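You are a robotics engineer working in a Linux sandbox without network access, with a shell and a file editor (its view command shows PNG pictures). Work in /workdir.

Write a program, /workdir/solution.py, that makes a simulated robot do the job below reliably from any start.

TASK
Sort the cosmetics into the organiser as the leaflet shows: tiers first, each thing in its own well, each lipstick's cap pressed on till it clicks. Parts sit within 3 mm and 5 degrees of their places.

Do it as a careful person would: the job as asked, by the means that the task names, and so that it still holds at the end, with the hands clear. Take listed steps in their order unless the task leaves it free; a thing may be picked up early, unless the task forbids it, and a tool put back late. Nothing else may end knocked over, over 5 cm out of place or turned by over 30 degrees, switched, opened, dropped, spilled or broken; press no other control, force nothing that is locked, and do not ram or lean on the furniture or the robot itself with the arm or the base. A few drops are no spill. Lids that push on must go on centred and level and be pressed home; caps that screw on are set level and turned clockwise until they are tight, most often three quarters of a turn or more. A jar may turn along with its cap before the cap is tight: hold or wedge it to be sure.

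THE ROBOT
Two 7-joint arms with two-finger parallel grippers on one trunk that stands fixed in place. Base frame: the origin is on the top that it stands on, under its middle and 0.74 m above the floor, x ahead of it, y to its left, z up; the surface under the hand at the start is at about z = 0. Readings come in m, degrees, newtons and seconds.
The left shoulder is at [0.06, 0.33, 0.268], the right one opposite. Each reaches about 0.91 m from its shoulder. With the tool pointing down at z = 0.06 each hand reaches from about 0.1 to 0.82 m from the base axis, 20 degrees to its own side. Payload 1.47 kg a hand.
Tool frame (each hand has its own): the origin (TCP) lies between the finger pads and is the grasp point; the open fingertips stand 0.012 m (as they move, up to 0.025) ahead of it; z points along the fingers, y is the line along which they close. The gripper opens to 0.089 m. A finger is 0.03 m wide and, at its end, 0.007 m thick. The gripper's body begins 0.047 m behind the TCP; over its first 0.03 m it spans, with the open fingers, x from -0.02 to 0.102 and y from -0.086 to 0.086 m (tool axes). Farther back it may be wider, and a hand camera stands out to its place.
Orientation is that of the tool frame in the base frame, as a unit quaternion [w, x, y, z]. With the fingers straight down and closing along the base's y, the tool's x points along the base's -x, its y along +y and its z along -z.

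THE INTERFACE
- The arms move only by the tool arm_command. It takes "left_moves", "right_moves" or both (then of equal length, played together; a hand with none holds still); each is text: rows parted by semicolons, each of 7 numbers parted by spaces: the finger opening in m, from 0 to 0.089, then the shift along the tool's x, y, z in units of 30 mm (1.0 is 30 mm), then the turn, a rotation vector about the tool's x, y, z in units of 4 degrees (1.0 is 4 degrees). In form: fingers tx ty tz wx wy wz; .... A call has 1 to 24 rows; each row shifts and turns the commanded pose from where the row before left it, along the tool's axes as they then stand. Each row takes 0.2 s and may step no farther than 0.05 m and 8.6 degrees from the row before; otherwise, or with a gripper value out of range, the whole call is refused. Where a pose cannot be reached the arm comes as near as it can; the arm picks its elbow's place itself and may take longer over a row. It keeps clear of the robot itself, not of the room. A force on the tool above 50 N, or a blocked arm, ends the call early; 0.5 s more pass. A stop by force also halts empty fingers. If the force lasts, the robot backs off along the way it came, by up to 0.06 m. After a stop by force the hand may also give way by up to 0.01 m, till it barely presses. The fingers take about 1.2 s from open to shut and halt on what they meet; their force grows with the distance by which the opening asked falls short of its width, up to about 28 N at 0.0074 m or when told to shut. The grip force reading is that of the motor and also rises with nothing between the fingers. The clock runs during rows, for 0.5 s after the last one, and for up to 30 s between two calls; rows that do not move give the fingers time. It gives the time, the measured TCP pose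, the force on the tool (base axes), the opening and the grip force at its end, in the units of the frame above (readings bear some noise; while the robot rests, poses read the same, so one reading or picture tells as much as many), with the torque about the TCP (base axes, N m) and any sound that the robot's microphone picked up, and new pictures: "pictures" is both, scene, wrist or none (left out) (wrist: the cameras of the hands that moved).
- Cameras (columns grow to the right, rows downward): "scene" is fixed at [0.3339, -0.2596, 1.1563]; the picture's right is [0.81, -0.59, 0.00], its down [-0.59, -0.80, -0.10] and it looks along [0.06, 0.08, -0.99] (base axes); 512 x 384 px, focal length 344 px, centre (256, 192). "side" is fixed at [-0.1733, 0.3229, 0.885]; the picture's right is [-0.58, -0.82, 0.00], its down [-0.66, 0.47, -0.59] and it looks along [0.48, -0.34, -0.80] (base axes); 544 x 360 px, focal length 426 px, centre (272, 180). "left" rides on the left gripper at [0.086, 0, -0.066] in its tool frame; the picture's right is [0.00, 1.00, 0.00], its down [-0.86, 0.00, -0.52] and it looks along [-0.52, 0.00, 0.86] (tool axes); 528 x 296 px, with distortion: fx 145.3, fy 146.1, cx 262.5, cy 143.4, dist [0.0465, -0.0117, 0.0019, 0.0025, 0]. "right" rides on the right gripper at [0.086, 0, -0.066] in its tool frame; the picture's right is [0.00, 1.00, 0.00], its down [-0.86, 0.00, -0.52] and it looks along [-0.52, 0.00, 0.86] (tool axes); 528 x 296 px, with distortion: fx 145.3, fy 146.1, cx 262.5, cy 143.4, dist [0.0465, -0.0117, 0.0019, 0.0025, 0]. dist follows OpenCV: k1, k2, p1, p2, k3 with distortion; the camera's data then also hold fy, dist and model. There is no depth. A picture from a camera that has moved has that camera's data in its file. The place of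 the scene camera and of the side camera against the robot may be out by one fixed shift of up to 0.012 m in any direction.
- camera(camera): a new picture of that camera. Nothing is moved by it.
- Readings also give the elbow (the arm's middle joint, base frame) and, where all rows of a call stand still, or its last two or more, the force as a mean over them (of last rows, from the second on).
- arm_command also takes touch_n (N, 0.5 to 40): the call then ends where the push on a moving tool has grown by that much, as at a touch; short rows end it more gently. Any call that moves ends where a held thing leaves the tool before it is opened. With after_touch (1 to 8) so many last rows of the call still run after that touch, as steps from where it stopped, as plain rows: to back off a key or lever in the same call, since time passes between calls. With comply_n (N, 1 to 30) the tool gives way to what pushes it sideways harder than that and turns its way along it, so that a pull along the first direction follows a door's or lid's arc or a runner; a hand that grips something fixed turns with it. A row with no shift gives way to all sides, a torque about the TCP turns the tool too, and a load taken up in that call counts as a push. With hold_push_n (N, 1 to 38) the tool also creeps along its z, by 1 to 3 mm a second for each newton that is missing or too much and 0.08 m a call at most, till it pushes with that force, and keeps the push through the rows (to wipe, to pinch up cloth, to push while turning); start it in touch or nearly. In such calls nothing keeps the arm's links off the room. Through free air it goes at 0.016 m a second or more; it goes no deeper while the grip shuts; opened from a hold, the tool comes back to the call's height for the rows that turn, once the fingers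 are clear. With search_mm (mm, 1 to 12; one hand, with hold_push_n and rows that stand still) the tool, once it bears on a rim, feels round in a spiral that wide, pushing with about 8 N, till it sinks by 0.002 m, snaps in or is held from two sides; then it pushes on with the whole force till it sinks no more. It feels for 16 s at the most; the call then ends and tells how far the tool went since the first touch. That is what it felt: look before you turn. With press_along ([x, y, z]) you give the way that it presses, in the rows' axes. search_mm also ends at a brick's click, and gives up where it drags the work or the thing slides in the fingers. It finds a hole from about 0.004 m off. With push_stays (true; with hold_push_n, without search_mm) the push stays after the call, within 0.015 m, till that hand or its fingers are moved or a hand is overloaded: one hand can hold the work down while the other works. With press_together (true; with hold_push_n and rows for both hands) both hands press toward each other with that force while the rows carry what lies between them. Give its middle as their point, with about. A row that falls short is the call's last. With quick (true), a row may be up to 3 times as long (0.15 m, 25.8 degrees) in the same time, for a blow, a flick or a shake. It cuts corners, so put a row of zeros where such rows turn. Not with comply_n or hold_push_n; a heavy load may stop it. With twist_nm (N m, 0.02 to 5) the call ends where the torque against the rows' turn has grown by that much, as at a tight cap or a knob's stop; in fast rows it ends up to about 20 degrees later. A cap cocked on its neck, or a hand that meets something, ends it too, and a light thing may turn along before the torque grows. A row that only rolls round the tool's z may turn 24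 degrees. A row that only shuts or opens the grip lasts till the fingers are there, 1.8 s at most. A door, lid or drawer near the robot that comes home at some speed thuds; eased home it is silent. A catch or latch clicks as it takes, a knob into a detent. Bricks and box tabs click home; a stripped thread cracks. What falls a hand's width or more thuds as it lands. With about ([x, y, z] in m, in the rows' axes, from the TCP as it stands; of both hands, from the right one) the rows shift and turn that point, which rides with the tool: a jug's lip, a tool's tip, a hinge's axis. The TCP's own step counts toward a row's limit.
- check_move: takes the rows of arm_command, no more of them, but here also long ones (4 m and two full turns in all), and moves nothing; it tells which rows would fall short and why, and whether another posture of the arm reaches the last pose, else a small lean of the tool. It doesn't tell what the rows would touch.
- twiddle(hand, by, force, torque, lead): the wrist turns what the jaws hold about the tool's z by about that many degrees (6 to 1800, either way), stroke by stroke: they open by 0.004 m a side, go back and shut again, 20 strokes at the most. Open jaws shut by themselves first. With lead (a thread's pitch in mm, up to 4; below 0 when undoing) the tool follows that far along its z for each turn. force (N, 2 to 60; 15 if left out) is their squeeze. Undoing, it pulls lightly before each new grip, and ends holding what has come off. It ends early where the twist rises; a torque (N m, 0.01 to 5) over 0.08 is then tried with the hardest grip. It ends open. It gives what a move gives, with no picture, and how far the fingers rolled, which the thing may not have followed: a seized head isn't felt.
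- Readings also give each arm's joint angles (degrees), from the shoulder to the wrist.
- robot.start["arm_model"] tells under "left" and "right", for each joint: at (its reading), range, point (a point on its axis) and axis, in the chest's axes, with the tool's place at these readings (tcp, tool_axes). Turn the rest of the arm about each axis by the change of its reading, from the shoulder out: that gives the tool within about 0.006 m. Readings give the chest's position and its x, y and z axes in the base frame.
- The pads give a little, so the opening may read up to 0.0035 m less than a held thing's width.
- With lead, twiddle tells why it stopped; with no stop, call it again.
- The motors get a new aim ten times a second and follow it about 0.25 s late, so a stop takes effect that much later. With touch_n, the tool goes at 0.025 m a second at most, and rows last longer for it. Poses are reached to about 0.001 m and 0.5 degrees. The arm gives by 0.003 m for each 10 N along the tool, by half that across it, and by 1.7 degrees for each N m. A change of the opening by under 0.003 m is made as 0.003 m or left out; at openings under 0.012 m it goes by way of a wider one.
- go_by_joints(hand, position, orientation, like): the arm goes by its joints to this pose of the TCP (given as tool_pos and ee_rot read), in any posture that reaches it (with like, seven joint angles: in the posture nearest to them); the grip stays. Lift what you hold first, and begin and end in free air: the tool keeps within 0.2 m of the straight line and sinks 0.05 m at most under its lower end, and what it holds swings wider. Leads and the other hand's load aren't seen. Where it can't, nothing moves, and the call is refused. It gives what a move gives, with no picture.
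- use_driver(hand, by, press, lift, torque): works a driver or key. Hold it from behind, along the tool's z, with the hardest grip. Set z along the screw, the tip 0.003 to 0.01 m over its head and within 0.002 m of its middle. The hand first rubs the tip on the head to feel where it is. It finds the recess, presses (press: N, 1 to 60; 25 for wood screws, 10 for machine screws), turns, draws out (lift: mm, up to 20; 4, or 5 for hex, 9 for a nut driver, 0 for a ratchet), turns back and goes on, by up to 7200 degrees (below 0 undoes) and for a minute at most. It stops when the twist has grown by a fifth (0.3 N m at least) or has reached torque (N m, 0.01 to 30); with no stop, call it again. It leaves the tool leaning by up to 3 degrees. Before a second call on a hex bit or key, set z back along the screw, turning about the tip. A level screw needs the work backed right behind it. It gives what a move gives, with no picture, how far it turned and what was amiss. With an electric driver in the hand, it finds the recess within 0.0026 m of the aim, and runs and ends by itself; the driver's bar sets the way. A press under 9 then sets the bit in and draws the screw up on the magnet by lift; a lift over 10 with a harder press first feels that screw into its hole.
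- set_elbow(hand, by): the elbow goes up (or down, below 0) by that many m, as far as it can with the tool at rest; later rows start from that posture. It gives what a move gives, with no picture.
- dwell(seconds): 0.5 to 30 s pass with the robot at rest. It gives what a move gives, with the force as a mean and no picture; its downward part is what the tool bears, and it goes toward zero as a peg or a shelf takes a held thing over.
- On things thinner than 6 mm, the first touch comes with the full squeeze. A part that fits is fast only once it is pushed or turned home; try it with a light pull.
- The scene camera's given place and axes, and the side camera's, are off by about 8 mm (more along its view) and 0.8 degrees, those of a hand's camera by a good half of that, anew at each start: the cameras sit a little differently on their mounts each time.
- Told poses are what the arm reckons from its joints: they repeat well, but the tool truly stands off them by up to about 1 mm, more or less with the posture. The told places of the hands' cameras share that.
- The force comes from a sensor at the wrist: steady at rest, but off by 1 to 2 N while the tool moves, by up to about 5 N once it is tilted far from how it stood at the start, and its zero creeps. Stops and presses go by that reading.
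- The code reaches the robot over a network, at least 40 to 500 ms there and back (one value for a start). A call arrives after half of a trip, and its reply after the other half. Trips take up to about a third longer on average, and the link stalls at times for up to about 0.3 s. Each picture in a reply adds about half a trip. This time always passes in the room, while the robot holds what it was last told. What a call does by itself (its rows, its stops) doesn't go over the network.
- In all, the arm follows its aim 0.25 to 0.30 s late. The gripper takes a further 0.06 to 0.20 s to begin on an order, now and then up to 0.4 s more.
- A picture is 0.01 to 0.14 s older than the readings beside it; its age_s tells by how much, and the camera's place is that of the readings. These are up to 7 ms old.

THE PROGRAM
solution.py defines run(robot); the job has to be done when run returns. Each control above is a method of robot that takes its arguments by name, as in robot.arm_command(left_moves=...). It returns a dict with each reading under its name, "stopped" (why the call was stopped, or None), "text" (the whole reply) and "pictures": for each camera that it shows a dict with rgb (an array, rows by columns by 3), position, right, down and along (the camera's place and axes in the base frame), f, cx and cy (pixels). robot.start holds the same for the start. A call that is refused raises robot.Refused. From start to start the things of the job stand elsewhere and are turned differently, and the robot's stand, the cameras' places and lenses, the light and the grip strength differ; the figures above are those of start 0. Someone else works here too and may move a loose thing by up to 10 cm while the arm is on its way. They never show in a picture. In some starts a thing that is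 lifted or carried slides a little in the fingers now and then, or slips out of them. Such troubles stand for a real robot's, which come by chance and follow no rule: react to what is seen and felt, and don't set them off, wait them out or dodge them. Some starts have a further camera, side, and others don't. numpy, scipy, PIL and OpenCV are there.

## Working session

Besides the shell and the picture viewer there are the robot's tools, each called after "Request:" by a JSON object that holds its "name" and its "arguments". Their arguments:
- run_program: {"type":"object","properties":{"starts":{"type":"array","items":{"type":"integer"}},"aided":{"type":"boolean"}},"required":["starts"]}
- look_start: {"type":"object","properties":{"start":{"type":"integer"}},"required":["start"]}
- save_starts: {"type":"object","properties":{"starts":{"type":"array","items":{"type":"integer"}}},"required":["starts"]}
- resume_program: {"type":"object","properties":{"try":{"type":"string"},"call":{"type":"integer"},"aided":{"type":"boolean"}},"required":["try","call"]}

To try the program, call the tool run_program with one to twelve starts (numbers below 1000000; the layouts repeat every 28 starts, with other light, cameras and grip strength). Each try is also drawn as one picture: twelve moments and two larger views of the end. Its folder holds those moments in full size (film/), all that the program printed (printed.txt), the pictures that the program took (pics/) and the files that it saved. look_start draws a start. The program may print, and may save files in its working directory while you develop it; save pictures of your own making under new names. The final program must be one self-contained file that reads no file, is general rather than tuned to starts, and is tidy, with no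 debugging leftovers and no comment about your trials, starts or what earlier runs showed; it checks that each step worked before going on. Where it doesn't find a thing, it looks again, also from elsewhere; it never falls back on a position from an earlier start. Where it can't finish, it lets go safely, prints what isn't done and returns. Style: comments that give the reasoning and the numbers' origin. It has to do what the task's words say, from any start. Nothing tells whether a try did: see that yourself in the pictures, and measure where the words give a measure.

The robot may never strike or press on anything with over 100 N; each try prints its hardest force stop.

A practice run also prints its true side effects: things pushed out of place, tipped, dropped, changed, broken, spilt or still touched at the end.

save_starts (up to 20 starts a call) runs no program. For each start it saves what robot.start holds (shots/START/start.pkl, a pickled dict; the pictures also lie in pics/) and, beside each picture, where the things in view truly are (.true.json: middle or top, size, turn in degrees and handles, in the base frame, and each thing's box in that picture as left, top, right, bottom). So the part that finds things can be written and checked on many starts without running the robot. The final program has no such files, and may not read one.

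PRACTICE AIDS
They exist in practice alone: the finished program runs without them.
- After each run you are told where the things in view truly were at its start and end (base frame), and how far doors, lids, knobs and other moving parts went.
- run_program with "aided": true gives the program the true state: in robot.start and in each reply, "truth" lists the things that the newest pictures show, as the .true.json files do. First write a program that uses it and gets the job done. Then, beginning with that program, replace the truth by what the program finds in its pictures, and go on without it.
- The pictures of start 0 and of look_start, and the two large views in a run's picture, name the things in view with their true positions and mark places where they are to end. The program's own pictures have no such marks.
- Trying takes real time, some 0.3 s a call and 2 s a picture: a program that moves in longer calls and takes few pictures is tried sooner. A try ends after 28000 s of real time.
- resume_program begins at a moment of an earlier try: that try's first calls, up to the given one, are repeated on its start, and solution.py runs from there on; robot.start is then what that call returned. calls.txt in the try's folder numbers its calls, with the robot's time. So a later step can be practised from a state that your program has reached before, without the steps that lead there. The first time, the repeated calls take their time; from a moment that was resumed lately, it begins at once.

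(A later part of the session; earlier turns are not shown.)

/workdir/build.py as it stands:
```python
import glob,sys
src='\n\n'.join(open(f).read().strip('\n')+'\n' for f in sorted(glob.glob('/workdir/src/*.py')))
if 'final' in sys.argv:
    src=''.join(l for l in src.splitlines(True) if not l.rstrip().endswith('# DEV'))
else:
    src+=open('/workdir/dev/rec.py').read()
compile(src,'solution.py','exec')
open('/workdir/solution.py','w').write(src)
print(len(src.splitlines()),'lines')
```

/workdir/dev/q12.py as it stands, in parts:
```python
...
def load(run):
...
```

Request:
{"name": "run_program", "arguments": {"starts": [0], "aided": true}}

```text
start 0: the program ran to its end; ended at 16 s after 3 calls; force stops 0; side effects: none; picture: runs/022_start0/film.png
truly, at the start (base frame, m): low tier middle [0.333, -0.354, 0.013], turned 3.0 degrees; lipstick middle [0.255, 0.254, 0.038], turned -75.0 degrees; lipstick middle [0.193, 0.238, 0.038], turned -75.0 degrees; lipstick middle [0.225, 0.114, 0.038], turned -75.0 degrees; glitter pot middle [0.209, 0.176, 0.022], turned -75.0 degrees; hair wax pot middle [0.241, 0.052, 0.023], turned -75.0 degrees; middle tier middle [0.351, -0.451, 0.02], turned -12.0 degrees; cologne bottle middle [0.287, 0.13, 0.039], turned -75.0 degrees; primer bottle middle [0.271, 0.192, 0.045], turned -75.0 degrees; foundation bottle middle [0.5, 0.239, 0.047], turned -87.0 degrees; cleansing milk bottle middle [0.507, 0.111, 0.046], turned -87.0 degrees; high tier middle [0.425, -0.587, 0.028], turned 163.0 degrees; hand cream tube middle [0.568, 0.179, 0.053], turned -87.0 degrees; aloe gel bottle middle [0.571, 0.115, 0.06], turned -87.0 degrees; mascara middle [0.504, 0.175, 0.052], turned -87.0 degrees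; blusher brush middle [0.51, 0.047, 0.055], turned -87.0 degrees
truly, at the end (base frame, m): low tier middle [0.333, -0.354, 0.013], turned 3.0 degrees; lipstick middle [0.255, 0.254, 0.038], turned -75.0 degrees; lipstick middle [0.193, 0.238, 0.038], turned -75.0 degrees; lipstick middle [0.225, 0.114, 0.038], turned -75.0 degrees; glitter pot middle [0.209, 0.176, 0.022], turned -75.0 degrees; hair wax pot middle [0.241, 0.052, 0.023], turned -75.0 degrees; middle tier middle [0.351, -0.451, 0.02], turned -12.0 degrees; cologne bottle middle [0.287, 0.13, 0.039], turned -75.0 degrees; primer bottle middle [0.271, 0.192, 0.045], turned -75.0 degrees; foundation bottle middle [0.5, 0.239, 0.047], turned -87.0 degrees; cleansing milk bottle middle [0.507, 0.111, 0.046], turned -87.0 degrees; high tier middle [0.425, -0.587, 0.028], turned 163.0 degrees; hand cream tube middle [0.568, 0.179, 0.053], turned -87.0 degrees; aloe gel bottle middle [0.571, 0.115, 0.06], turned -87.0 degrees; mascara middle [0.504, 0.175, 0.052], turned -87.0 degrees; blusher brush middle [0.51, 0.047, 0.055], turned -87.0 degrees
{} [ -0.4   0.4 -21.5] None
{'search_mm': 5} [  0.6  -0.4 -80.1] None
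```

```bash
cd /workdir; python3 build.py
```

```text
2157 lines
```

Request:
{"name": "run_program", "arguments": {"starts": [64,67,31,35,37,38,40,41], "aided": true}}

```text
start 64: the program ran to its end; ended at 2983 s after 1560 calls; force stops 0; side effects: none; picture: runs/023_start64/film.png
truly, at the start (base frame, m): low tier middle [0.27, -0.352, 0.013], turned 0.0 degrees; lipstick middle [0.229, 0.252, 0.038], turned -86.0 degrees; lipstick middle [0.165, 0.247, 0.038], turned -86.0 degrees; lipstick middle [0.175, 0.12, 0.038], turned -86.0 degrees; glitter pot middle [0.17, 0.183, 0.022], turned -86.0 degrees; hair wax pot middle [0.179, 0.056, 0.023], turned -86.0 degrees; middle tier middle [0.292, -0.434, 0.02], turned 10.0 degrees; cologne bottle middle [0.238, 0.125, 0.039], turned -86.0 degrees; primer bottle middle [0.233, 0.188, 0.045], turned -86.0 degrees; foundation bottle middle [0.366, 0.283, 0.047], turned -91.0 degrees; cleansing milk bottle middle [0.363, 0.155, 0.046], turned -91.0 degrees; high tier middle [0.338, -0.566, 0.028], turned -155.0 degrees; hand cream tube middle [0.429, 0.218, 0.053], turned -91.0 degrees; aloe gel bottle middle [0.427, 0.154, 0.06], turned -91.0 degrees; mascara middle [0.365, 0.219, 0.052], turned -91.0 degrees; blusher brush middle [0.362, 0.091, 0.055], turned -91.0 degrees
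truly, at the end (base frame, m): low tier middle [0.177, -0.159, 0.023], turned -90.0 degrees; lipstick middle [0.177, -0.061, 0.054], turned -89.0 degrees; lipstick middle [0.177, -0.11, 0.054], turned -90.0 degrees; lipstick middle [0.177, -0.159, 0.054], turned -89.0 degrees; glitter pot middle [0.176, -0.208, 0.038], turned 137.0 degrees; hair wax pot middle [0.177, -0.257, 0.039], turned -172.0 degrees; middle tier middle [0.228, -0.159, 0.03], turned -90.0 degrees; cologne bottle middle [0.228, -0.062, 0.066], turned -89.0 degrees; primer bottle middle [0.228, -0.127, 0.072], turned -92.0 degrees; foundation bottle middle [0.228, -0.192, 0.073], turned -89.0 degrees; cleansing milk bottle middle [0.228, -0.257, 0.072], turned -89.0 degrees; high tier middle [0.279, -0.16, 0.038], turned -90.0 degrees; hand cream tube middle [0.279, -0.063, 0.093], turned -83.0 degrees; aloe gel bottle middle [0.279, -0.111, 0.1], turned -90.0 degrees; mascara middle [0.279, -0.16, 0.092], turned -89.0 degrees; blusher brush middle [0.28, -0.209, 0.095], turned -89.0 degrees
the middle tier has slipped out of the fingers
the red cap has slipped out of the fingers
the red cap isn't where it was
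the pink cap has slipped out of the fingers
the wax has slipped out of the fingers
all is in its place

start 67: the program ran to its end; ended at 2157 s after 1138 calls; force stops 0; side effects: none; picture: runs/023_start67/film.png
truly, at the start (base frame, m): low tier middle [0.27, -0.302, 0.013], turned 0.0 degrees; lipstick middle [0.26, 0.321, 0.038], turned -89.0 degrees; lipstick middle [0.196, 0.32, 0.038], turned -89.0 degrees; lipstick middle [0.198, 0.192, 0.038], turned -89.0 degrees; glitter pot middle [0.197, 0.256, 0.022], turned -89.0 degrees; hair wax pot middle [0.2, 0.128, 0.023], turned -89.0 degrees; middle tier middle [0.288, -0.385, 0.02], turned 9.0 degrees; cologne bottle middle [0.262, 0.193, 0.039], turned -89.0 degrees; primer bottle middle [0.261, 0.257, 0.045], turned -89.0 degrees; foundation bottle middle [0.39, 0.296, 0.047], turned -78.0 degrees; cleansing milk bottle middle [0.417, 0.17, 0.046], turned -78.0 degrees; high tier middle [0.213, -0.521, 0.028], turned 21.0 degrees; hand cream tube middle [0.466, 0.246, 0.053], turned -78.0 degrees; aloe gel bottle middle [0.479, 0.184, 0.06], turned -78.0 degrees; mascara middle [0.403, 0.233, 0.052], turned -78.0 degrees; blusher brush middle [0.43, 0.108, 0.055], turned -78.0 degrees
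truly, at the end (base frame, m): low tier middle [0.177, -0.11, 0.023], turned -90.0 degrees; lipstick middle [0.177, -0.011, 0.054], turned -90.0 degrees; lipstick middle [0.176, -0.06, 0.054], turned 104.0 degrees; lipstick middle [0.177, -0.11, 0.054], turned -89.0 degrees; glitter pot middle [0.176, -0.159, 0.038], turned 105.0 degrees; hair wax pot middle [0.177, -0.207, 0.039], turned -90.0 degrees; middle tier middle [0.228, -0.11, 0.03], turned -90.0 degrees; cologne bottle middle [0.228, -0.012, 0.066], turned -91.0 degrees; primer bottle middle [0.228, -0.077, 0.072], turned -91.0 degrees; foundation bottle middle [0.227, -0.143, 0.073], turned -90.0 degrees; cleansing milk bottle middle [0.228, -0.208, 0.072], turned -90.0 degrees; high tier middle [0.279, -0.11, 0.038], turned -90.0 degrees; hand cream tube middle [0.279, -0.012, 0.093], turned -92.0 degrees; aloe gel bottle middle [0.279, -0.061, 0.1], turned -89.0 degrees; mascara middle [0.28, -0.11, 0.092], turned -90.0 degrees; blusher brush middle [0.279, -0.16, 0.095], turned -89.0 degrees
all is in its place

start 31: the program ran to its end; ended at 2108 s after 1146 calls; force stops 0; side effects: none; picture: runs/023_start31/film.png
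truly, at the start (base frame, m): low tier middle [0.385, -0.366, 0.013], turned 6.0 degrees; lipstick middle [0.233, 0.249, 0.038], turned -78.0 degrees; lipstick middle [0.17, 0.236, 0.038], turned -78.0 degrees; lipstick middle [0.197, 0.111, 0.038], turned -78.0 degrees; glitter pot middle [0.183, 0.173, 0.022], turned -78.0 degrees; hair wax pot middle [0.21, 0.048, 0.023], turned -78.0 degrees; middle tier middle [0.302, -0.449, 0.02], turned 3.0 degrees; cologne bottle middle [0.259, 0.124, 0.039], turned -78.0 degrees; primer bottle middle [0.246, 0.186, 0.045], turned -78.0 degrees; foundation bottle middle [0.455, 0.294, 0.047], turned -90.0 degrees; cleansing milk bottle middle [0.454, 0.166, 0.046], turned -90.0 degrees; high tier middle [0.418, -0.566, 0.028], turned -158.0 degrees; hand cream tube middle [0.518, 0.229, 0.053], turned -90.0 degrees; aloe gel bottle middle [0.518, 0.165, 0.06], turned -90.0 degrees; mascara middle [0.454, 0.23, 0.052], turned -90.0 degrees; blusher brush middle [0.454, 0.102, 0.055], turned -90.0 degrees
truly, at the end (base frame, m): low tier middle [0.277, -0.16, 0.023], turned -90.0 degrees; lipstick middle [0.277, -0.061, 0.054], turned -90.0 degrees; lipstick middle [0.277, -0.111, 0.054], turned -91.0 degrees; lipstick middle [0.277, -0.16, 0.054], turned -90.0 degrees; glitter pot middle [0.277, -0.208, 0.038], turned -96.0 degrees; hair wax pot middle [0.277, -0.258, 0.039], turned -92.0 degrees; middle tier middle [0.328, -0.16, 0.03], turned -90.0 degrees; cologne bottle middle [0.328, -0.062, 0.066], turned -89.0 degrees; primer bottle middle [0.327, -0.128, 0.072], turned -88.0 degrees; foundation bottle middle [0.329, -0.193, 0.073], turned -90.0 degrees; cleansing milk bottle middle [0.328, -0.258, 0.072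], turned -93.0 degrees; high tier middle [0.379, -0.16, 0.038], turned -90.0 degrees; hand cream tube middle [0.379, -0.063, 0.093], turned -88.0 degrees; aloe gel bottle middle [0.379, -0.111, 0.1], turned -91.0 degrees; mascara middle [0.38, -0.161, 0.092], turned -90.0 degrees; blusher brush middle [0.38, -0.21, 0.095], turned -89.0 degrees
the purple cap isn't where it was
all is in its place

start 35: the program ran to its end; ended at 2412 s after 1267 calls; force stops 0; side effects: none; picture: runs/023_start35/film.png
truly, at the start (base frame, m): low tier middle [0.265, -0.197, 0.013], turned 2.0 degrees; lipstick middle [0.287, 0.427, 0.038], turned -86.0 degrees; lipstick middle [0.223, 0.422, 0.038], turned -86.0 degrees; lipstick middle [0.233, 0.294, 0.038], turned -86.0 degrees; glitter pot middle [0.228, 0.358, 0.022], turned -86.0 degrees; hair wax pot middle [0.238, 0.231, 0.023], turned -86.0 degrees; middle tier middle [0.304, -0.322, 0.02], turned 5.0 degrees; cologne bottle middle [0.297, 0.299, 0.039], turned -86.0 degrees; primer bottle middle [0.292, 0.363, 0.045], turned -86.0 degrees; foundation bottle middle [0.497, 0.424, 0.047], turned -85.0 degrees; cleansing milk bottle middle [0.509, 0.297, 0.046], turned -85.0 degrees; high tier middle [0.432, -0.418, 0.028], turned -3.0 degrees; hand cream tube middle [0.567, 0.366, 0.053], turned -85.0 degrees; aloe gel bottle middle [0.573, 0.302, 0.06], turned -85.0 degrees; mascara middle [0.503, 0.36, 0.052], turned -85.0 degrees; blusher brush middle [0.515, 0.233, 0.055], turned -85.0 degrees
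truly, at the end (base frame, m): low tier middle [0.277, -0.01, 0.023], turned -90.0 degrees; lipstick middle [0.277, 0.088, 0.054], turned -89.0 degrees; lipstick middle [0.277, 0.038, 0.054], turned -88.0 degrees; lipstick middle [0.277, -0.011, 0.054], turned -89.0 degrees; glitter pot middle [0.276, -0.059, 0.038], turned 106.0 degrees; hair wax pot middle [0.276, -0.108, 0.039], turned -90.0 degrees; middle tier middle [0.329, -0.01, 0.03], turned -90.0 degrees; cologne bottle middle [0.329, 0.087, 0.066], turned -87.0 degrees; primer bottle middle [0.328, 0.023, 0.072], turned -88.0 degrees; foundation bottle middle [0.329, -0.043, 0.073], turned -91.0 degrees; cleansing milk bottle middle [0.329, -0.109, 0.072], turned -90.0 degrees; high tier middle [0.379, -0.01, 0.038], turned -90.0 degrees; hand cream tube middle [0.378, 0.088, 0.093], turned -90.0 degrees; aloe gel bottle middle [0.379, 0.039, 0.1], turned -90.0 degrees; mascara middle [0.379, -0.01, 0.092], turned -90.0 degrees; blusher brush middle [0.379, -0.059, 0.095], turned -88.0 degrees
the hand met something over the high tier
the pink cap isn't where it was
the pink cap isn't where it was
all is in its place

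start 37: the program ran to its end; ended at 2163 s after 1069 calls; force stops 0; side effects: none; picture: runs/023_start37/film.png
truly, at the start (base frame, m): low tier middle [0.374, -0.263, 0.013], turned 6.0 degrees; lipstick middle [0.296, 0.34, 0.038], turned -96.0 degrees; lipstick middle [0.233, 0.347, 0.038], turned -96.0 degrees; lipstick middle [0.219, 0.219, 0.038], turned -96.0 degrees; glitter pot middle [0.226, 0.283, 0.022], turned -96.0 degrees; hair wax pot middle [0.212, 0.156, 0.023], turned -96.0 degrees; middle tier middle [0.364, -0.342, 0.02], turned 1.0 degrees; cologne bottle middle [0.283, 0.212, 0.039], turned -96.0 degrees; primer bottle middle [0.29, 0.276, 0.045], turned -96.0 degrees; foundation bottle middle [0.501, 0.388, 0.047], turned -96.0 degrees; cleansing milk bottle middle [0.488, 0.261, 0.046], turned -96.0 degrees; high tier middle [0.404, -0.44, 0.028], turned -165.0 degrees; hand cream tube middle [0.558, 0.318, 0.053], turned -96.0 degrees; aloe gel bottle middle [0.551, 0.254, 0.06], turned -96.0 degrees; mascara middle [0.494, 0.324, 0.052], turned -96.0 degrees; blusher brush middle [0.481, 0.197, 0.055], turned -96.0 degrees
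truly, at the end (base frame, m): low tier middle [0.277, -0.059, 0.023], turned -90.0 degrees; lipstick middle [0.277, 0.038, 0.054], turned -90.0 degrees; lipstick middle [0.277, -0.01, 0.054], turned -90.0 degrees; lipstick middle [0.277, -0.06, 0.054], turned -89.0 degrees; glitter pot middle [0.276, -0.108, 0.038], turned -90.0 degrees; hair wax pot middle [0.276, -0.157, 0.039], turned -90.0 degrees; middle tier middle [0.328, -0.059, 0.03], turned -90.0 degrees; cologne bottle middle [0.329, 0.039, 0.066], turned -89.0 degrees; primer bottle middle [0.328, -0.027, 0.072], turned -90.0 degrees; foundation bottle middle [0.329, -0.092, 0.073], turned -90.0 degrees; cleansing milk bottle middle [0.328, -0.157, 0.072], turned -90.0 degrees; high tier middle [0.379, -0.06, 0.038], turned -90.0 degrees; hand cream tube middle [0.38, 0.038, 0.093], turned -90.0 degrees; aloe gel bottle middle [0.38, -0.011, 0.1], turned -90.0 degrees; mascara middle [0.379, -0.059, 0.092], turned -90.0 degrees; blusher brush middle [0.38, -0.109, 0.095], turned -90.0 degrees
all is in its place

start 38: the program ran to its end; ended at 2326 s after 1115 calls; force stops 0; side effects: none; picture: runs/023_start38/film.png
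truly, at the start (base frame, m): low tier middle [0.388, -0.251, 0.013], turned 3.0 degrees; lipstick middle [0.343, 0.342, 0.038], turned -86.0 degrees; lipstick middle [0.279, 0.337, 0.038], turned -86.0 degrees; lipstick middle [0.288, 0.209, 0.038], turned -86.0 degrees; glitter pot middle [0.284, 0.273, 0.022], turned -86.0 degrees; hair wax pot middle [0.293, 0.145, 0.023], turned -86.0 degrees; middle tier middle [0.361, -0.329, 0.02], turned -3.0 degrees; cologne bottle middle [0.352, 0.214, 0.039], turned -86.0 degrees; primer bottle middle [0.347, 0.278, 0.045], turned -86.0 degrees; foundation bottle middle [0.465, 0.35, 0.047], turned -88.0 degrees; cleansing milk bottle middle [0.469, 0.222, 0.046], turned -88.0 degrees; high tier middle [0.449, -0.445, 0.028], turned -157.0 degrees; hand cream tube middle [0.531, 0.288, 0.053], turned -88.0 degrees; aloe gel bottle middle [0.533, 0.224, 0.06], turned -88.0 degrees; mascara middle [0.467, 0.286, 0.052], turned -88.0 degrees; blusher brush middle [0.471, 0.158, 0.055], turned -88.0 degrees
truly, at the end (base frame, m): low tier middle [0.277, -0.06, 0.023], turned -90.0 degrees; lipstick middle [0.277, 0.038, 0.054], turned -85.0 degrees; lipstick middle [0.277, -0.011, 0.054], turned -88.0 degrees; lipstick middle [0.277, -0.06, 0.054], turned -89.0 degrees; glitter pot middle [0.276, -0.109, 0.038], turned -88.0 degrees; hair wax pot middle [0.276, -0.158, 0.039], turned -88.0 degrees; middle tier middle [0.328, -0.06, 0.03], turned -90.0 degrees; cologne bottle middle [0.328, 0.038, 0.066], turned -87.0 degrees; primer bottle middle [0.329, -0.028, 0.072], turned -89.0 degrees; foundation bottle middle [0.329, -0.093, 0.073], turned -89.0 degrees; cleansing milk bottle middle [0.328, -0.158, 0.072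], turned -90.0 degrees; high tier middle [0.379, -0.06, 0.038], turned -90.0 degrees; hand cream tube middle [0.38, 0.038, 0.093], turned -92.0 degrees; aloe gel bottle middle [0.379, -0.011, 0.1], turned -90.0 degrees; mascara middle [0.379, -0.06, 0.092], turned -90.0 degrees; blusher brush middle [0.379, -0.109, 0.095], turned -88.0 degrees
all is in its place

start 40: the program ran to its end; ended at 3784 s after 1733 calls; force stops 0; side effects: none; picture: runs/023_start40/film.png
truly, at the start (base frame, m): low tier middle [0.272, -0.238, 0.013], turned 179.0 degrees; lipstick middle [0.272, 0.345, 0.038], turned -82.0 degrees; lipstick middle [0.208, 0.336, 0.038], turned -82.0 degrees; lipstick middle [0.226, 0.209, 0.038], turned -82.0 degrees; glitter pot middle [0.217, 0.273, 0.022], turned -82.0 degrees; hair wax pot middle [0.235, 0.146, 0.023], turned -82.0 degrees; middle tier middle [0.359, -0.366, 0.02], turned 11.0 degrees; cologne bottle middle [0.29, 0.218, 0.039], turned -82.0 degrees; primer bottle middle [0.281, 0.282, 0.045], turned -82.0 degrees; foundation bottle middle [0.47, 0.38, 0.047], turned -91.0 degrees; cleansing milk bottle middle [0.466, 0.252, 0.046], turned -91.0 degrees; high tier middle [0.323, -0.543, 0.028], turned -135.0 degrees; hand cream tube middle [0.532, 0.315, 0.053], turned -91.0 degrees; aloe gel bottle middle [0.53, 0.251, 0.06], turned -91.0 degrees; mascara middle [0.468, 0.316, 0.052], turned -91.0 degrees; blusher brush middle [0.465, 0.188, 0.055], turned -91.0 degrees
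truly, at the end (base frame, m): low tier middle [0.28, -0.073, 0.035], turned -98.0 degrees; lipstick middle [0.272, 0.345, 0.038], turned -82.0 degrees; lipstick middle [0.208, 0.336, 0.038], turned -82.0 degrees; lipstick middle [0.226, 0.209, 0.038], turned -82.0 degrees; glitter pot middle [0.217, 0.273, 0.022], turned -82.0 degrees; hair wax pot middle [0.235, 0.146, 0.023], turned -82.0 degrees; middle tier middle [0.446, -0.296, 0.02], turned 55.0 degrees; cologne bottle middle [0.29, 0.218, 0.039], turned -82.0 degrees; primer bottle middle [0.281, 0.282, 0.045], turned -82.0 degrees; foundation bottle middle [0.47, 0.38, 0.047], turned -91.0 degrees; cleansing milk bottle middle [0.466, 0.252, 0.046], turned -91.0 degrees; high tier middle [0.286, -0.507, 0.023], turned -136.0 degrees; hand cream tube middle [0.532, 0.315, 0.053], turned -91.0 degrees; aloe gel bottle middle [0.53, 0.251, 0.06], turned -91.0 degrees; mascara middle [0.468, 0.316, 0.052], turned -91.0 degrees; blusher brush middle [0.465, 0.188, 0.055], turned -91.0 degrees
the low tier has slipped out of the fingers
the low tier isn't to be seen
something is in the way of the middle tier
something is in the way of the middle tier
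something is in the way of the middle tier
something is in the way of the middle tier
the middle tier has slipped out of the fingers
something is in the way of the middle tier
the base isn't where it was
the high tier has slipped out of the fingers
the high tier isn't to be seen
the low tier isn't to be seen
something is in the way of the middle tier
something is in the way of the middle tier
something is in the way of the middle tier
something is in the way of the middle tier
something is in the way of the middle tier
something is in the way of the middle tier
the high tier isn't to be seen
the hand met something over the red cap
the hand met something over the red cap
the hand met something over the red cap
something is in the way of the red cap
the red cap has slipped out of the fingers
the hand met something over the pink cap
the hand met something over the pink cap
the hand met something over the pink cap
the hand met something over the pink cap
something is in the way of the purple cap
not done: low tier, middle tier, high tier, kabuki, mascara, tube, blusher, aloe, cologne, primer, milk, foundation, glitter, wax, red lipstick, pink lipstick, purple lipstick, red cap, pink cap, purple cap

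start 41: the program ran to its end; ended at 2202 s after 1080 calls; force stops 0; side effects: none; picture: runs/023_start41/film.png
truly, at the start (base frame, m): low tier middle [0.361, -0.448, 0.013], turned -3.0 degrees; lipstick middle [0.192, 0.149, 0.038], turned -69.0 degrees; lipstick middle [0.133, 0.126, 0.038], turned -69.0 degrees; lipstick middle [0.178, 0.007, 0.038], turned -69.0 degrees; glitter pot middle [0.156, 0.067, 0.022], turned -69.0 degrees; hair wax pot middle [0.201, -0.053, 0.023], turned -69.0 degrees; middle tier middle [0.36, -0.54, 0.02], turned 11.0 degrees; cologne bottle middle [0.238, 0.03, 0.039], turned -69.0 degrees; primer bottle middle [0.215, 0.09, 0.045], turned -69.0 degrees; foundation bottle middle [0.46, 0.146, 0.047], turned -90.0 degrees; cleansing milk bottle middle [0.46, 0.018, 0.046], turned -90.0 degrees; high tier middle [0.327, -0.66, 0.028], turned -166.0 degrees; hand cream tube middle [0.524, 0.082, 0.053], turned -90.0 degrees; aloe gel bottle middle [0.524, 0.018, 0.06], turned -90.0 degrees; mascara middle [0.46, 0.082, 0.052], turned -90.0 degrees; blusher brush middle [0.46, -0.046, 0.055], turned -90.0 degrees
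truly, at the end (base frame, m): low tier middle [0.277, -0.26, 0.023], turned -90.0 degrees; lipstick middle [0.278, -0.163, 0.054], turned -90.0 degrees; lipstick middle [0.277, -0.211, 0.054], turned -90.0 degrees; lipstick middle [0.278, -0.26, 0.054], turned -90.0 degrees; glitter pot middle [0.278, -0.309, 0.038], turned -92.0 degrees; hair wax pot middle [0.277, -0.358, 0.039], turned -90.0 degrees; middle tier middle [0.328, -0.26, 0.03], turned -90.0 degrees; cologne bottle middle [0.328, -0.162, 0.066], turned -89.0 degrees; primer bottle middle [0.328, -0.228, 0.072], turned -90.0 degrees; foundation bottle middle [0.329, -0.293, 0.073], turned -87.0 degrees; cleansing milk bottle middle [0.328, -0.358, 0.072], turned -90.0 degrees; high tier middle [0.379, -0.26, 0.038], turned -90.0 degrees; hand cream tube middle [0.379, -0.163, 0.093], turned -92.0 degrees; aloe gel bottle middle [0.379, -0.212, 0.1], turned -89.0 degrees; mascara middle [0.379, -0.261, 0.092], turned -82.0 degrees; blusher brush middle [0.379, -0.309, 0.095], turned -90.0 degrees
all is in its place
```

```bash
cd /workdir; ls runs | tail -9; n(){ awk -v a=$2 -v b=$3 '$1>=a&&$1<=b' runs/023_start$1/notes.txt | grep -vE " nb | stock | travel |elbow" | cut -c1-140; echo; }; n 40 95 330 | head -70
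```

```text
022_start0
023_start31
023_start35
023_start37
023_start38
023_start40
023_start41
023_start64
023_start67
99 mount right [3.5 .16 -1.25] [-.28 -.41 -.33]
99 mount left [3.2 -2.87 -5.6] [-.27 .33 -.15]
99 found middle tier 1.47 [359 -365 .00] 1.00
99 found low tier 1.28 [273 -237 .00] 1.00
99 found high tier 1.20 [323 -542 .00] 1.00
99 found wax 1.55 [235 146 3.00] 1.00
99 found milk 1.44 [467 253 4.0] 1.00
99 found aloe 1.30 [531 251 4.0] 1.00
99 found primer 1.30 [281 282 3.0] 1.00
99 found blusher 1.29 [465 189 4.0] 1.00
99 found tube 1.20 [532 315 4.0] 1.00
99 found foundation 1.13 [470 381 4.0] 1.00
99 found purple lipstick 1.06 [226 210 3.0] 1.00
99 found mascara 1.06 [468 317 4.0] 1.00
99 found glitter 1.05 [216 273 3.00] 1.00
99 found pink lipstick 1.03 [208 336 3.0] 1.00
99 found red lipstick .95 [271 345 3.0] 1.00
99 found kabuki .94 [299 155 3.0] 1.00
99 found cologne .73 [290 218 3.0] 1.00
99 mount right [4.1 .07 -1.58] [-.31 -.49 -.43]
99 mount left [3.0 -3.9 -5.5] [-.43 .40 -.02]
99 mount right [4.0 .08 -1.58] [-.31 -.48 -.43]
99 mount left [3.1 -4.0 -5.4] [-.44 .38 -.01]
99 found red cap 1.39 [478 -89.0 10.5] .00
99 found purple cap 1.38 [457 -42.1 10.5] .00
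99 found pink cap 1.37 [162 -24.5 10.5] .00
100 PLAN home low tier left 1.46 [.00 -.00 37.3] -1.00 -180 .00
121 confirm low tier 1.43 1.43 1.10 [-.42 -.20] .02
125 confirm low tier 1.28 1.37 1.07 [-.89 -.02] .04
129 width low tier 46.1 46.0 58.0
130 inhand [1.31 1.34] [.83 .00]
132 heard thud
133 TROUBLE the low tier has slipped out of the fingers
152 at home? low tier .53 4.7
249 at home? low tier .53 3.9
250 PLAN home middle tier right 2.79 [.00 -.00 52.3] -1.00 -180 -.00
255 confirm middle tier 1.25 1.26 1.04 [.05 -.01] .01
259 confirm middle tier 1.29 1.29 1.04 [.00 -.17] .08
263 width middle tier 46.1 46.0 58.0
264 inhand [1.28 1.28] [.00 -.00]
270 inhand [1.62 1.62] [.00 .00]
270  held middle tier 1.62 [-.19 .03 -.34] .24
270 confirm base .99 .89 .68 [.22 .04] .06
273 inhand [1.48 1.48] [.83 .00]
273  held middle tier 1.48 [-.10 .02 .12] .15
273 confirm base 1.08 1.12 .82 [.01 .00] .00
273 TROUBLE something is in the way of the middle tier
279 inhand [1.40 1.40] [-.00 .00]
283 down middle tier [.40 .38 .12]
285 PLAN home middle tier right 3.9 [-.00 .00 52.3] -1.00 .00 -.00
290 confirm middle tier 1.35 1.42 1.09 [.78 .34] .09
294 confirm middle tier 1.22 1.27 1.03 [-.31 .22] .02
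298 width middle tier 46.1 46.0 58.4
299 inhand [1.27 1.27] [.00 -.00]
304 inhand [1.51 1.51] [.00 .00]
304  held middle tier 1.53 [-.29 .03 -.07] .15
304 confirm base 1.70 1.73 1.20 [-.37 .09] .01
307 inhand [1.43 1.43] [-.00 -.00]
307  held middle tier 1.44 [.07 .02 .09] .07
307 confirm base 1.27 1.27 .95 [-.07 -.01] .02
307 TROUBLE something is in the way of the middle tier
312 inhand [1.31 1.31] [-.00 -.00]
316 down middle tier [.22 .08 .17]
318 PLAN home middle tier right 3.6 [-30.0 .00 52.3] -1.00 .00 -.00
321 confirm middle tier 1.43 1.48 1.11 [.65 .58] .19
325 confirm middle tier 1.36 1.36 1.06 [.01 .02] .03
329 width middle tier 46.1 46.0 58.4
330 inhand [1.30 1.30] [-.00 .00]
```

View /workdir/runs/023_start40/film.png

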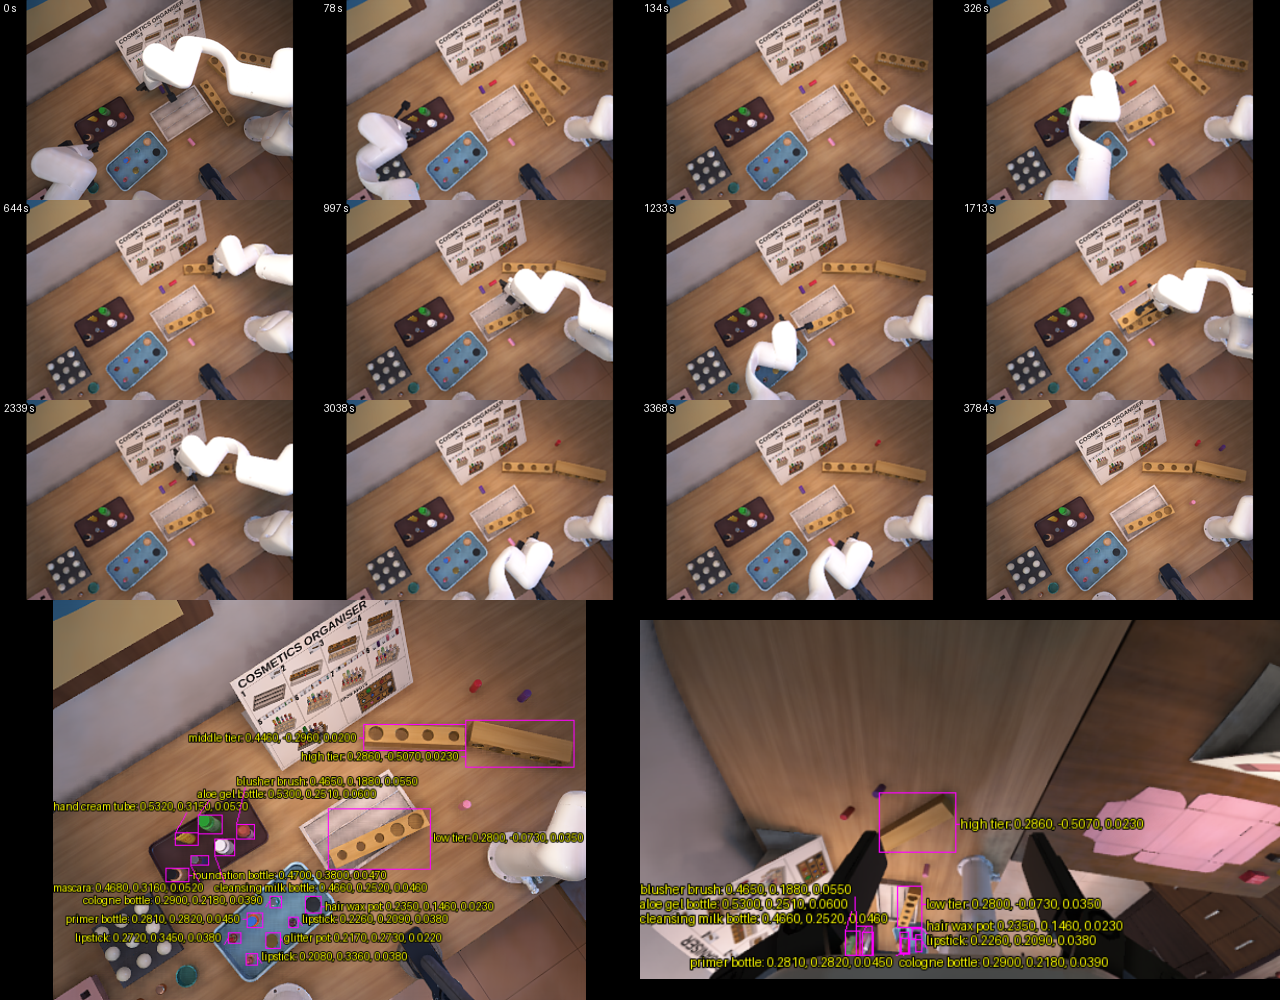

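```bash
cd /workdir; sed -n '1,/^class Body/p' src/b2_shapes.py; grep -n "ochre" src/b1_paints.py; cd dev; for s in 40 64; do python3 - $s <<'E'
import pickle,sys,numpy as np
log=pickle.load(open('/workdir/runs/023_start%s/log.pkl'%sys.argv[1],'rb'))
for k,(n,kw,r) in enumerate(log):
    if isinstance(r,dict) and 'left the tool' in str(r.get('stopped')):
        side='left' if 'left_moves' in kw or kw.get('hand')=='left' else 'right'
        j=k
        while not (isinstance(log[j][2],dict) and log[j][2].get(side+'_gripper_width',0)>log[k-1][2].get(side+'_gripper_width',0)+.003 and j<k): j-=1
        print(sys.argv[1],k,n,'since grip %.1f s, %d calls'%(r['clock']-log[j+1][2]['clock'],k-j-1),np.multiply(r[side+'_tool_pos'],1000).round(),'from',np.multiply(log[j][2][side+'_tool_pos'],1000).round(),r['stopped'][:20])
E
done; cd ..; grep -cE "elbow" runs/023_*/notes.txt; grep -hE "SHORT|stays where" runs/023_*/notes.txt runs/023_*/printed.txt | cut -c1-200; grep -h REVIEW runs/023_*/notes.txt | cut -c1-130
```

```text
# ---------------------------------------------------------------------------------------------
# Shapes
# ---------------------------------------------------------------------------------------------

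class Shape:
    """A solid swept round an outline, which is a point for round things or else a rectangle.

    The profile goes up the outside and over the top. Its rows are (offset from the outline,
    height, colour from there to the next row). With a crimp, the outline is drawn out along x
    toward the top, as on a tube. Marks are further edges, each a pair of points and tangents.
    A border is a band so wide round the top's outline that must not have the top's colour.
    """

    CELL, APRON = 0.5, 40.0     # the grid of the distance table, and how far it reaches out

    def __init__(self, profile, half=(0, 0), corner=0, crimp=0, marks=(), border=0):
        self.half, self.corner, self.crimp = np.array(half, float), corner, crimp
        self.rows = np.array([row[:2] for row in profile], float)
        self.paints = [row[2] for row in profile[:-1]]
        self.height = self.rows[:, 1].max()
        self.radius = self.rows[:, 0].max()
        self.round = not self.half.any()
        self.reach = np.hypot(np.linalg.norm(self.half) + self.radius + crimp, self.height / 2)
        self.spacing = 3.0 if self.round else 8.0
        self._make_skin(border)
        self._make_edges(marks)
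        self._make_table()

    def _half_at(self, z):
        drawn = np.interp(z, [self.rows[-3, 1], self.height], [0, self.crimp]) if self.crimp else 0
        return self.half[0] + drawn, self.half[1]

    def ring(self, offset, z, count=None, spacing=None):
        """Evenly spaced points round the solid, and their level normals."""
        corner = max(self.corner + offset, 0.01)
        angles = np.radians(np.add.outer([0, 90, 180, 270], np.linspace(0, 90, 19))).ravel()
        normals = np.c_[np.cos(angles), np.sin(angles)]
        signs = np.repeat([[1, 1], [-1, 1], [-1, -1], [1, -1]], 19, axis=0)
        loop = np.c_[signs * (np.add(self._half_at(z), offset) - corner) + corner * normals, normals]
        loop = np.r_[loop, loop[:1]]
        along = np.r_[0, np.cumsum(np.linalg.norm(np.diff(loop[:, :2], axis=0), axis=1))]
        count = count or max(3, round(along[-1] / spacing))
        stops = (np.arange(count) + 0.5) / count * along[-1]
        x, y, nx, ny = (np.interp(stops, along, column) for column in loop.T)
        return np.c_[x, y, np.full(count, z)], unit(np.c_[nx, ny, np.zeros(count)])

    def _make_skin(self, border):
        """Points spread over the surface, each with its normal, its area and its paint."""
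        spacing = 4.5 if self.round else self.half.min() / 3.5
        skin, bands = [], list(zip(self.rows, self.rows[1:], self.paints))
        if border:
            bands.append((np.array([border, self.height]), np.array([1, self.height]),
                          "not " + self.paints[-1]))
        for start, end, paint in bands:
            length, (out, up) = np.linalg.norm(end - start), unit(end - start)
            count = max(1, round(length / spacing))
            for offset, z in start + np.outer((np.arange(count) + 0.5) / count, end - start):
                points, level = self.ring(offset, z, spacing=spacing)
                area = np.linalg.norm(points[1] - points[0]) * length / count
                skin.append(np.c_[points, level * up + [0, 0, -out],
                                  np.tile([area, PAINT_INDEX[paint]], (len(points), 1))])
        skin = np.vstack(skin)
        self.skin, self.normals = skin[:, :3], skin[:, 3:6]
        self.areas, self.skin_paints = skin[:, 6], skin[:, 7].astype(int)

    def _make_edges(self, marks):
        """Rings where the paint changes or the profile bends, and the marks."""
        edges, ways = list(marks), unit(np.diff(self.rows, axis=0))
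        for k in range(len(self.rows) - 1):
            if self.rows[k, 0] + self.half.min() > 0 and (
                    k == 0 or self.paints[k] != self.paints[k - 1] or ways[k] @ ways[k - 1] < 0.8):
                points, level = self.ring(*self.rows[k], spacing=self.spacing)
                edges.append((points, np.cross([0, 0, 1], level)))
        self.edge_points, self.edge_tangents = (np.vstack(part) for part in zip(*edges))
        rings = np.array([self.ring(*row, count=48)[0] for row in self.rows])
        self.hull = rings[:, ::2].reshape(-1, 3)
        tall = (np.diff(self.rows[:, 1]) > 2.5) & self.round
        self.walls = rings[:-1][tall], rings[1:][tall]

    def _make_table(self):
        """The signed distance from the surface, over offset and height."""
        self.origin = np.array([-self.half.min(), -self.APRON])
        size = ((np.array([self.radius, self.height]) + self.APRON - self.origin) / self.CELL)
        inside = np.zeros(size[::-1].astype(int), np.uint8)
        outline = np.r_[[[self.origin[0], self.rows[0, 1]]], self.rows]
        cv2.fillPoly(inside, [np.round((outline - self.origin) / self.CELL).astype(np.int32)], 1)
        self.table = self.CELL * (cv2.distanceTransform(1 - inside, cv2.DIST_L2, 5)
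                                  - cv2.distanceTransform(inside, cv2.DIST_L2, 5) + inside)

    def offset(self, points):
        half_x, half_y = self._half_at(points[..., 2])
        x, y = abs(points[..., 0]) - half_x + self.corner, abs(points[..., 1]) - half_y + self.corner
        return (np.hypot(np.maximum(x, 0), np.maximum(y, 0))
                + np.minimum(np.maximum(x, y), 0) - self.corner)

    def distance(self, points):
        cells = (np.stack([self.offset(points), points[..., 2]], -1) - self.origin) / self.CELL
        kept = np.clip(np.round(cells), 0, np.subtract(self.table.shape[::-1], 1)).astype(int)
        beyond = np.maximum(abs(cells - kept).max(-1) - 0.5, 0)
        return self.table[kept[..., 1], kept[..., 0]] + self.CELL * beyond

    def edges(self, eye):
        """Edge points and tangents as seen from the eye: the fixed ones and the walls' outline."""
        lower, upper = self.walls
        across = np.roll(lower + upper, -1, axis=1) - np.roll(lower + upper, 1, axis=1)
        facing = (np.cross(across, upper - lower) * (eye - lower)).sum(-1)
        following = np.roll(facing, -1, axis=1)
        points, tangents = [self.edge_points], [self.edge_tangents]
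        for wall, k in zip(*np.nonzero(facing * following < 0)):
            part = facing[wall, k] / (facing[wall, k] - following[wall, k])
            line = line_mark(*((1 - part) * ring[wall, k] + part * ring[wall, (k + 1) % 48]
                               for ring in (lower, upper)), spacing=self.spacing)
            points.append(line[0])
            tangents.append(line[1])
        return np.vstack(points), np.vstack(tangents)


def line_mark(start, end, spacing):
    way = np.subtract(end, start)
    count = max(1, round(np.linalg.norm(way) / spacing))
    return start + np.outer((np.arange(count) + 0.5) / count, way), np.tile(unit(way), (count, 1))


def circle_mark(x, z, radius):
    angles = np.linspace(0, 2 * np.pi, 20, endpoint=False)
    out = np.c_[np.cos(angles), np.sin(angles), 0 * angles]
    return [x, 0, z] + radius * out, np.cross([0, 0, 1], out)


class Body:
7:    "wood": (150, 113, 86, 1), "ochre": (150, 112, 69, 1.2), "stone": (180, 168, 170, 1),
19:BACKGROUNDS = ("wood", "ochre", "stone", "sky", "maroon")
40 132 arm_command since grip 7.3 s, 3 calls [278. -60. 171.] from [ 271. -238.   37.] stopped in row 13 (l
40 397 arm_command since grip 3.5 s, 2 calls [ 458. -273.  153.] from [ 458. -273.   52.] stopped in row 10 (r
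40 480 arm_command since grip 28.9 s, 17 calls [ 324. -542.  156.] from [ 323. -543.   68.] stopped in row 12 (r
40 1224 arm_command since grip 37.3 s, 16 calls [ 471. -530.  140.] from [ 472. -531.   30.] stopped in row 7 (ri
64 187 arm_command since grip 5.3 s, 3 calls [ 309. -368.  186.] from [ 292. -434.   52.] stopped in row 4 (ri
64 334 arm_command since grip 3.4 s, 2 calls [560.  78. 134.] from [560.  78.  30.] stopped in row 10 (l
64 587 arm_command since grip 3.2 s, 2 calls [560.  77. 128.] from [560.  77.  30.] stopped in row 9 (le
64 1159 arm_command since grip 4.2 s, 2 calls [187.  56. 196.] from [186.  57.  53.] stopped in row 13 (l
runs/023_start31/notes.txt:89
runs/023_start35/notes.txt:91
runs/023_start37/notes.txt:78
runs/023_start38/notes.txt:79
runs/023_start40/notes.txt:171
runs/023_start41/notes.txt:62
runs/023_start64/notes.txt:123
runs/023_start67/notes.txt:93
1137 REVIEW 3 [.99 1.05 .98 .68 .75 1.10 .91 1.13 .76 .85 1.14 .77 .73 1.12 .16 .04 .27 .93 .98 .88]
1258 REVIEW 3 [.90 1.01 1.05 .62 .63 1.07 .89 1.10 .70 .81 1.05 .68 .64 1.06 .08 .14 .16 .89 1.00 .79]
1060 REVIEW 3 [.99 1.07 1.05 .68 .70 1.11 .94 1.13 .75 .79 1.11 .73 .77 1.13 .46 .46 .26 .96 1.03 .87]
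1106 REVIEW 3 [.90 1.04 .95 .66 .66 1.02 .88 1.10 .71 .86 1.11 .66 .70 1.09 -.02 .00 .07 .97 1.06 .89]
1724 REVIEW 3 []
1072 REVIEW 3 [.93 1.03 1.01 .69 .73 1.09 .95 1.14 .72 .85 1.15 .74 .59 1.11 .03 .39 .07 .92 1.05 .89]
1551 REVIEW 3 [.83 1.03 1.02 .71 .72 1.09 .94 1.13 .78 .87 1.16 .72 .71 1.14 .00 .00 .07 .95 .98 .85]
1127 REVIEW 3 [.97 1.05 1.05 .71 .74 1.08 .95 1.16 .78 .85 1.05 .75 .84 1.12 .12 .23 .14 .95 .92 .85]
```

```bash
cd /workdir && wc -l src/*.py && cat build.py && cat src/a_geometry.py
```

```text
    89 src/a_geometry.py
    61 src/b1_paints.py
   156 src/b2_shapes.py
    85 src/b3_things.py
    37 src/b4_hand.py
   364 src/c_vision.py
   226 src/d_arm.py
   228 src/e_scene.py
   268 src/f_plan.py
   566 src/g_job.py
  2080 total
import glob,sys
src='\n\n'.join(open(f).read().strip('\n')+'\n' for f in sorted(glob.glob('/workdir/src/*.py')))
if 'final' in sys.argv:
    src=''.join(l for l in src.splitlines(True) if not l.rstrip().endswith('# DEV'))
else:
    src+=open('/workdir/dev/rec.py').read()
compile(src,'solution.py','exec')
open('/workdir/solution.py','w').write(src)
print(len(src.splitlines()),'lines')
"""Sorts the cosmetics into the organiser: tiers, then the rows from the back, then the caps.

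Every thing has a small model (outline and colours). The hand cameras' pictures are searched for
it by colour, and its edges then give its place to a few tenths of a millimetre. The same models
tell which way of holding a thing leaves the fingers room. Each part goes through one loop: look,
grip, look, carry, look, feel it home, let go, look.

Lengths are in mm and angles in degrees, except where the robot is spoken to. A pose is a 4 x 4
matrix in the base frame.
"""
import itertools

import cv2
import numpy as np
from scipy.spatial.transform import Rotation


# ---------------------------------------------------------------------------------------------
# Poses
# ---------------------------------------------------------------------------------------------

def make_pose(position=(0, 0, 0), axes=None):
    pose = np.eye(4)
    pose[:3, 3] = position
    if axes is not None:
        pose[:3, :3] = axes
    return pose


def shift(x=0.0, y=0.0, z=0.0):
    return make_pose((x, y, z))


def turn(x=0.0, y=0.0, z=0.0):
    """The pose of a rotation vector."""
    return make_pose(axes=cv2.Rodrigues(np.radians([x, y, z]))[0])


def inverse(pose):
    return make_pose(-pose[:3, 3] @ pose[:3, :3], pose[:3, :3].T)


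def transform(pose, points):
    return points @ pose[:3, :3].T + pose[:3, 3]


def rotation_vector(pose):
    return np.degrees(Rotation.from_matrix(pose[:3, :3]).as_rotvec())


def heading(vector):
    return np.degrees(np.arctan2(vector[1], vector[0]))


def wrap(angle):
    return (angle + 180) % 360 - 180


def unit(vectors):
    return vectors / (np.linalg.norm(vectors, axis=-1, keepdims=True) + 1e-12)


def gap(a, b):
    """How far two poses lie apart: (distance, angle)."""
    between = inverse(a) @ b
    return np.linalg.norm(between[:3, 3]), np.linalg.norm(rotation_vector(between))


def tool_pose(position, yaw, lean=0.0):
    """Fingers down. At yaw 0 the camera is on the robot's side; a lean above 0 lowers it."""
    return shift(*position) @ turn(z=yaw) @ turn(y=180 - lean)


def tool_yaw(pose):
    return heading(pose[:3, 1]) - 90


class Trouble(Exception):
    """A step didn't work; whoever catches this looks again and tries anew."""


class Lost(Trouble):
    """A body isn't where it was thought to be."""

    def __init__(self, message, body):
        super().__init__(message)
        self.body = body
```

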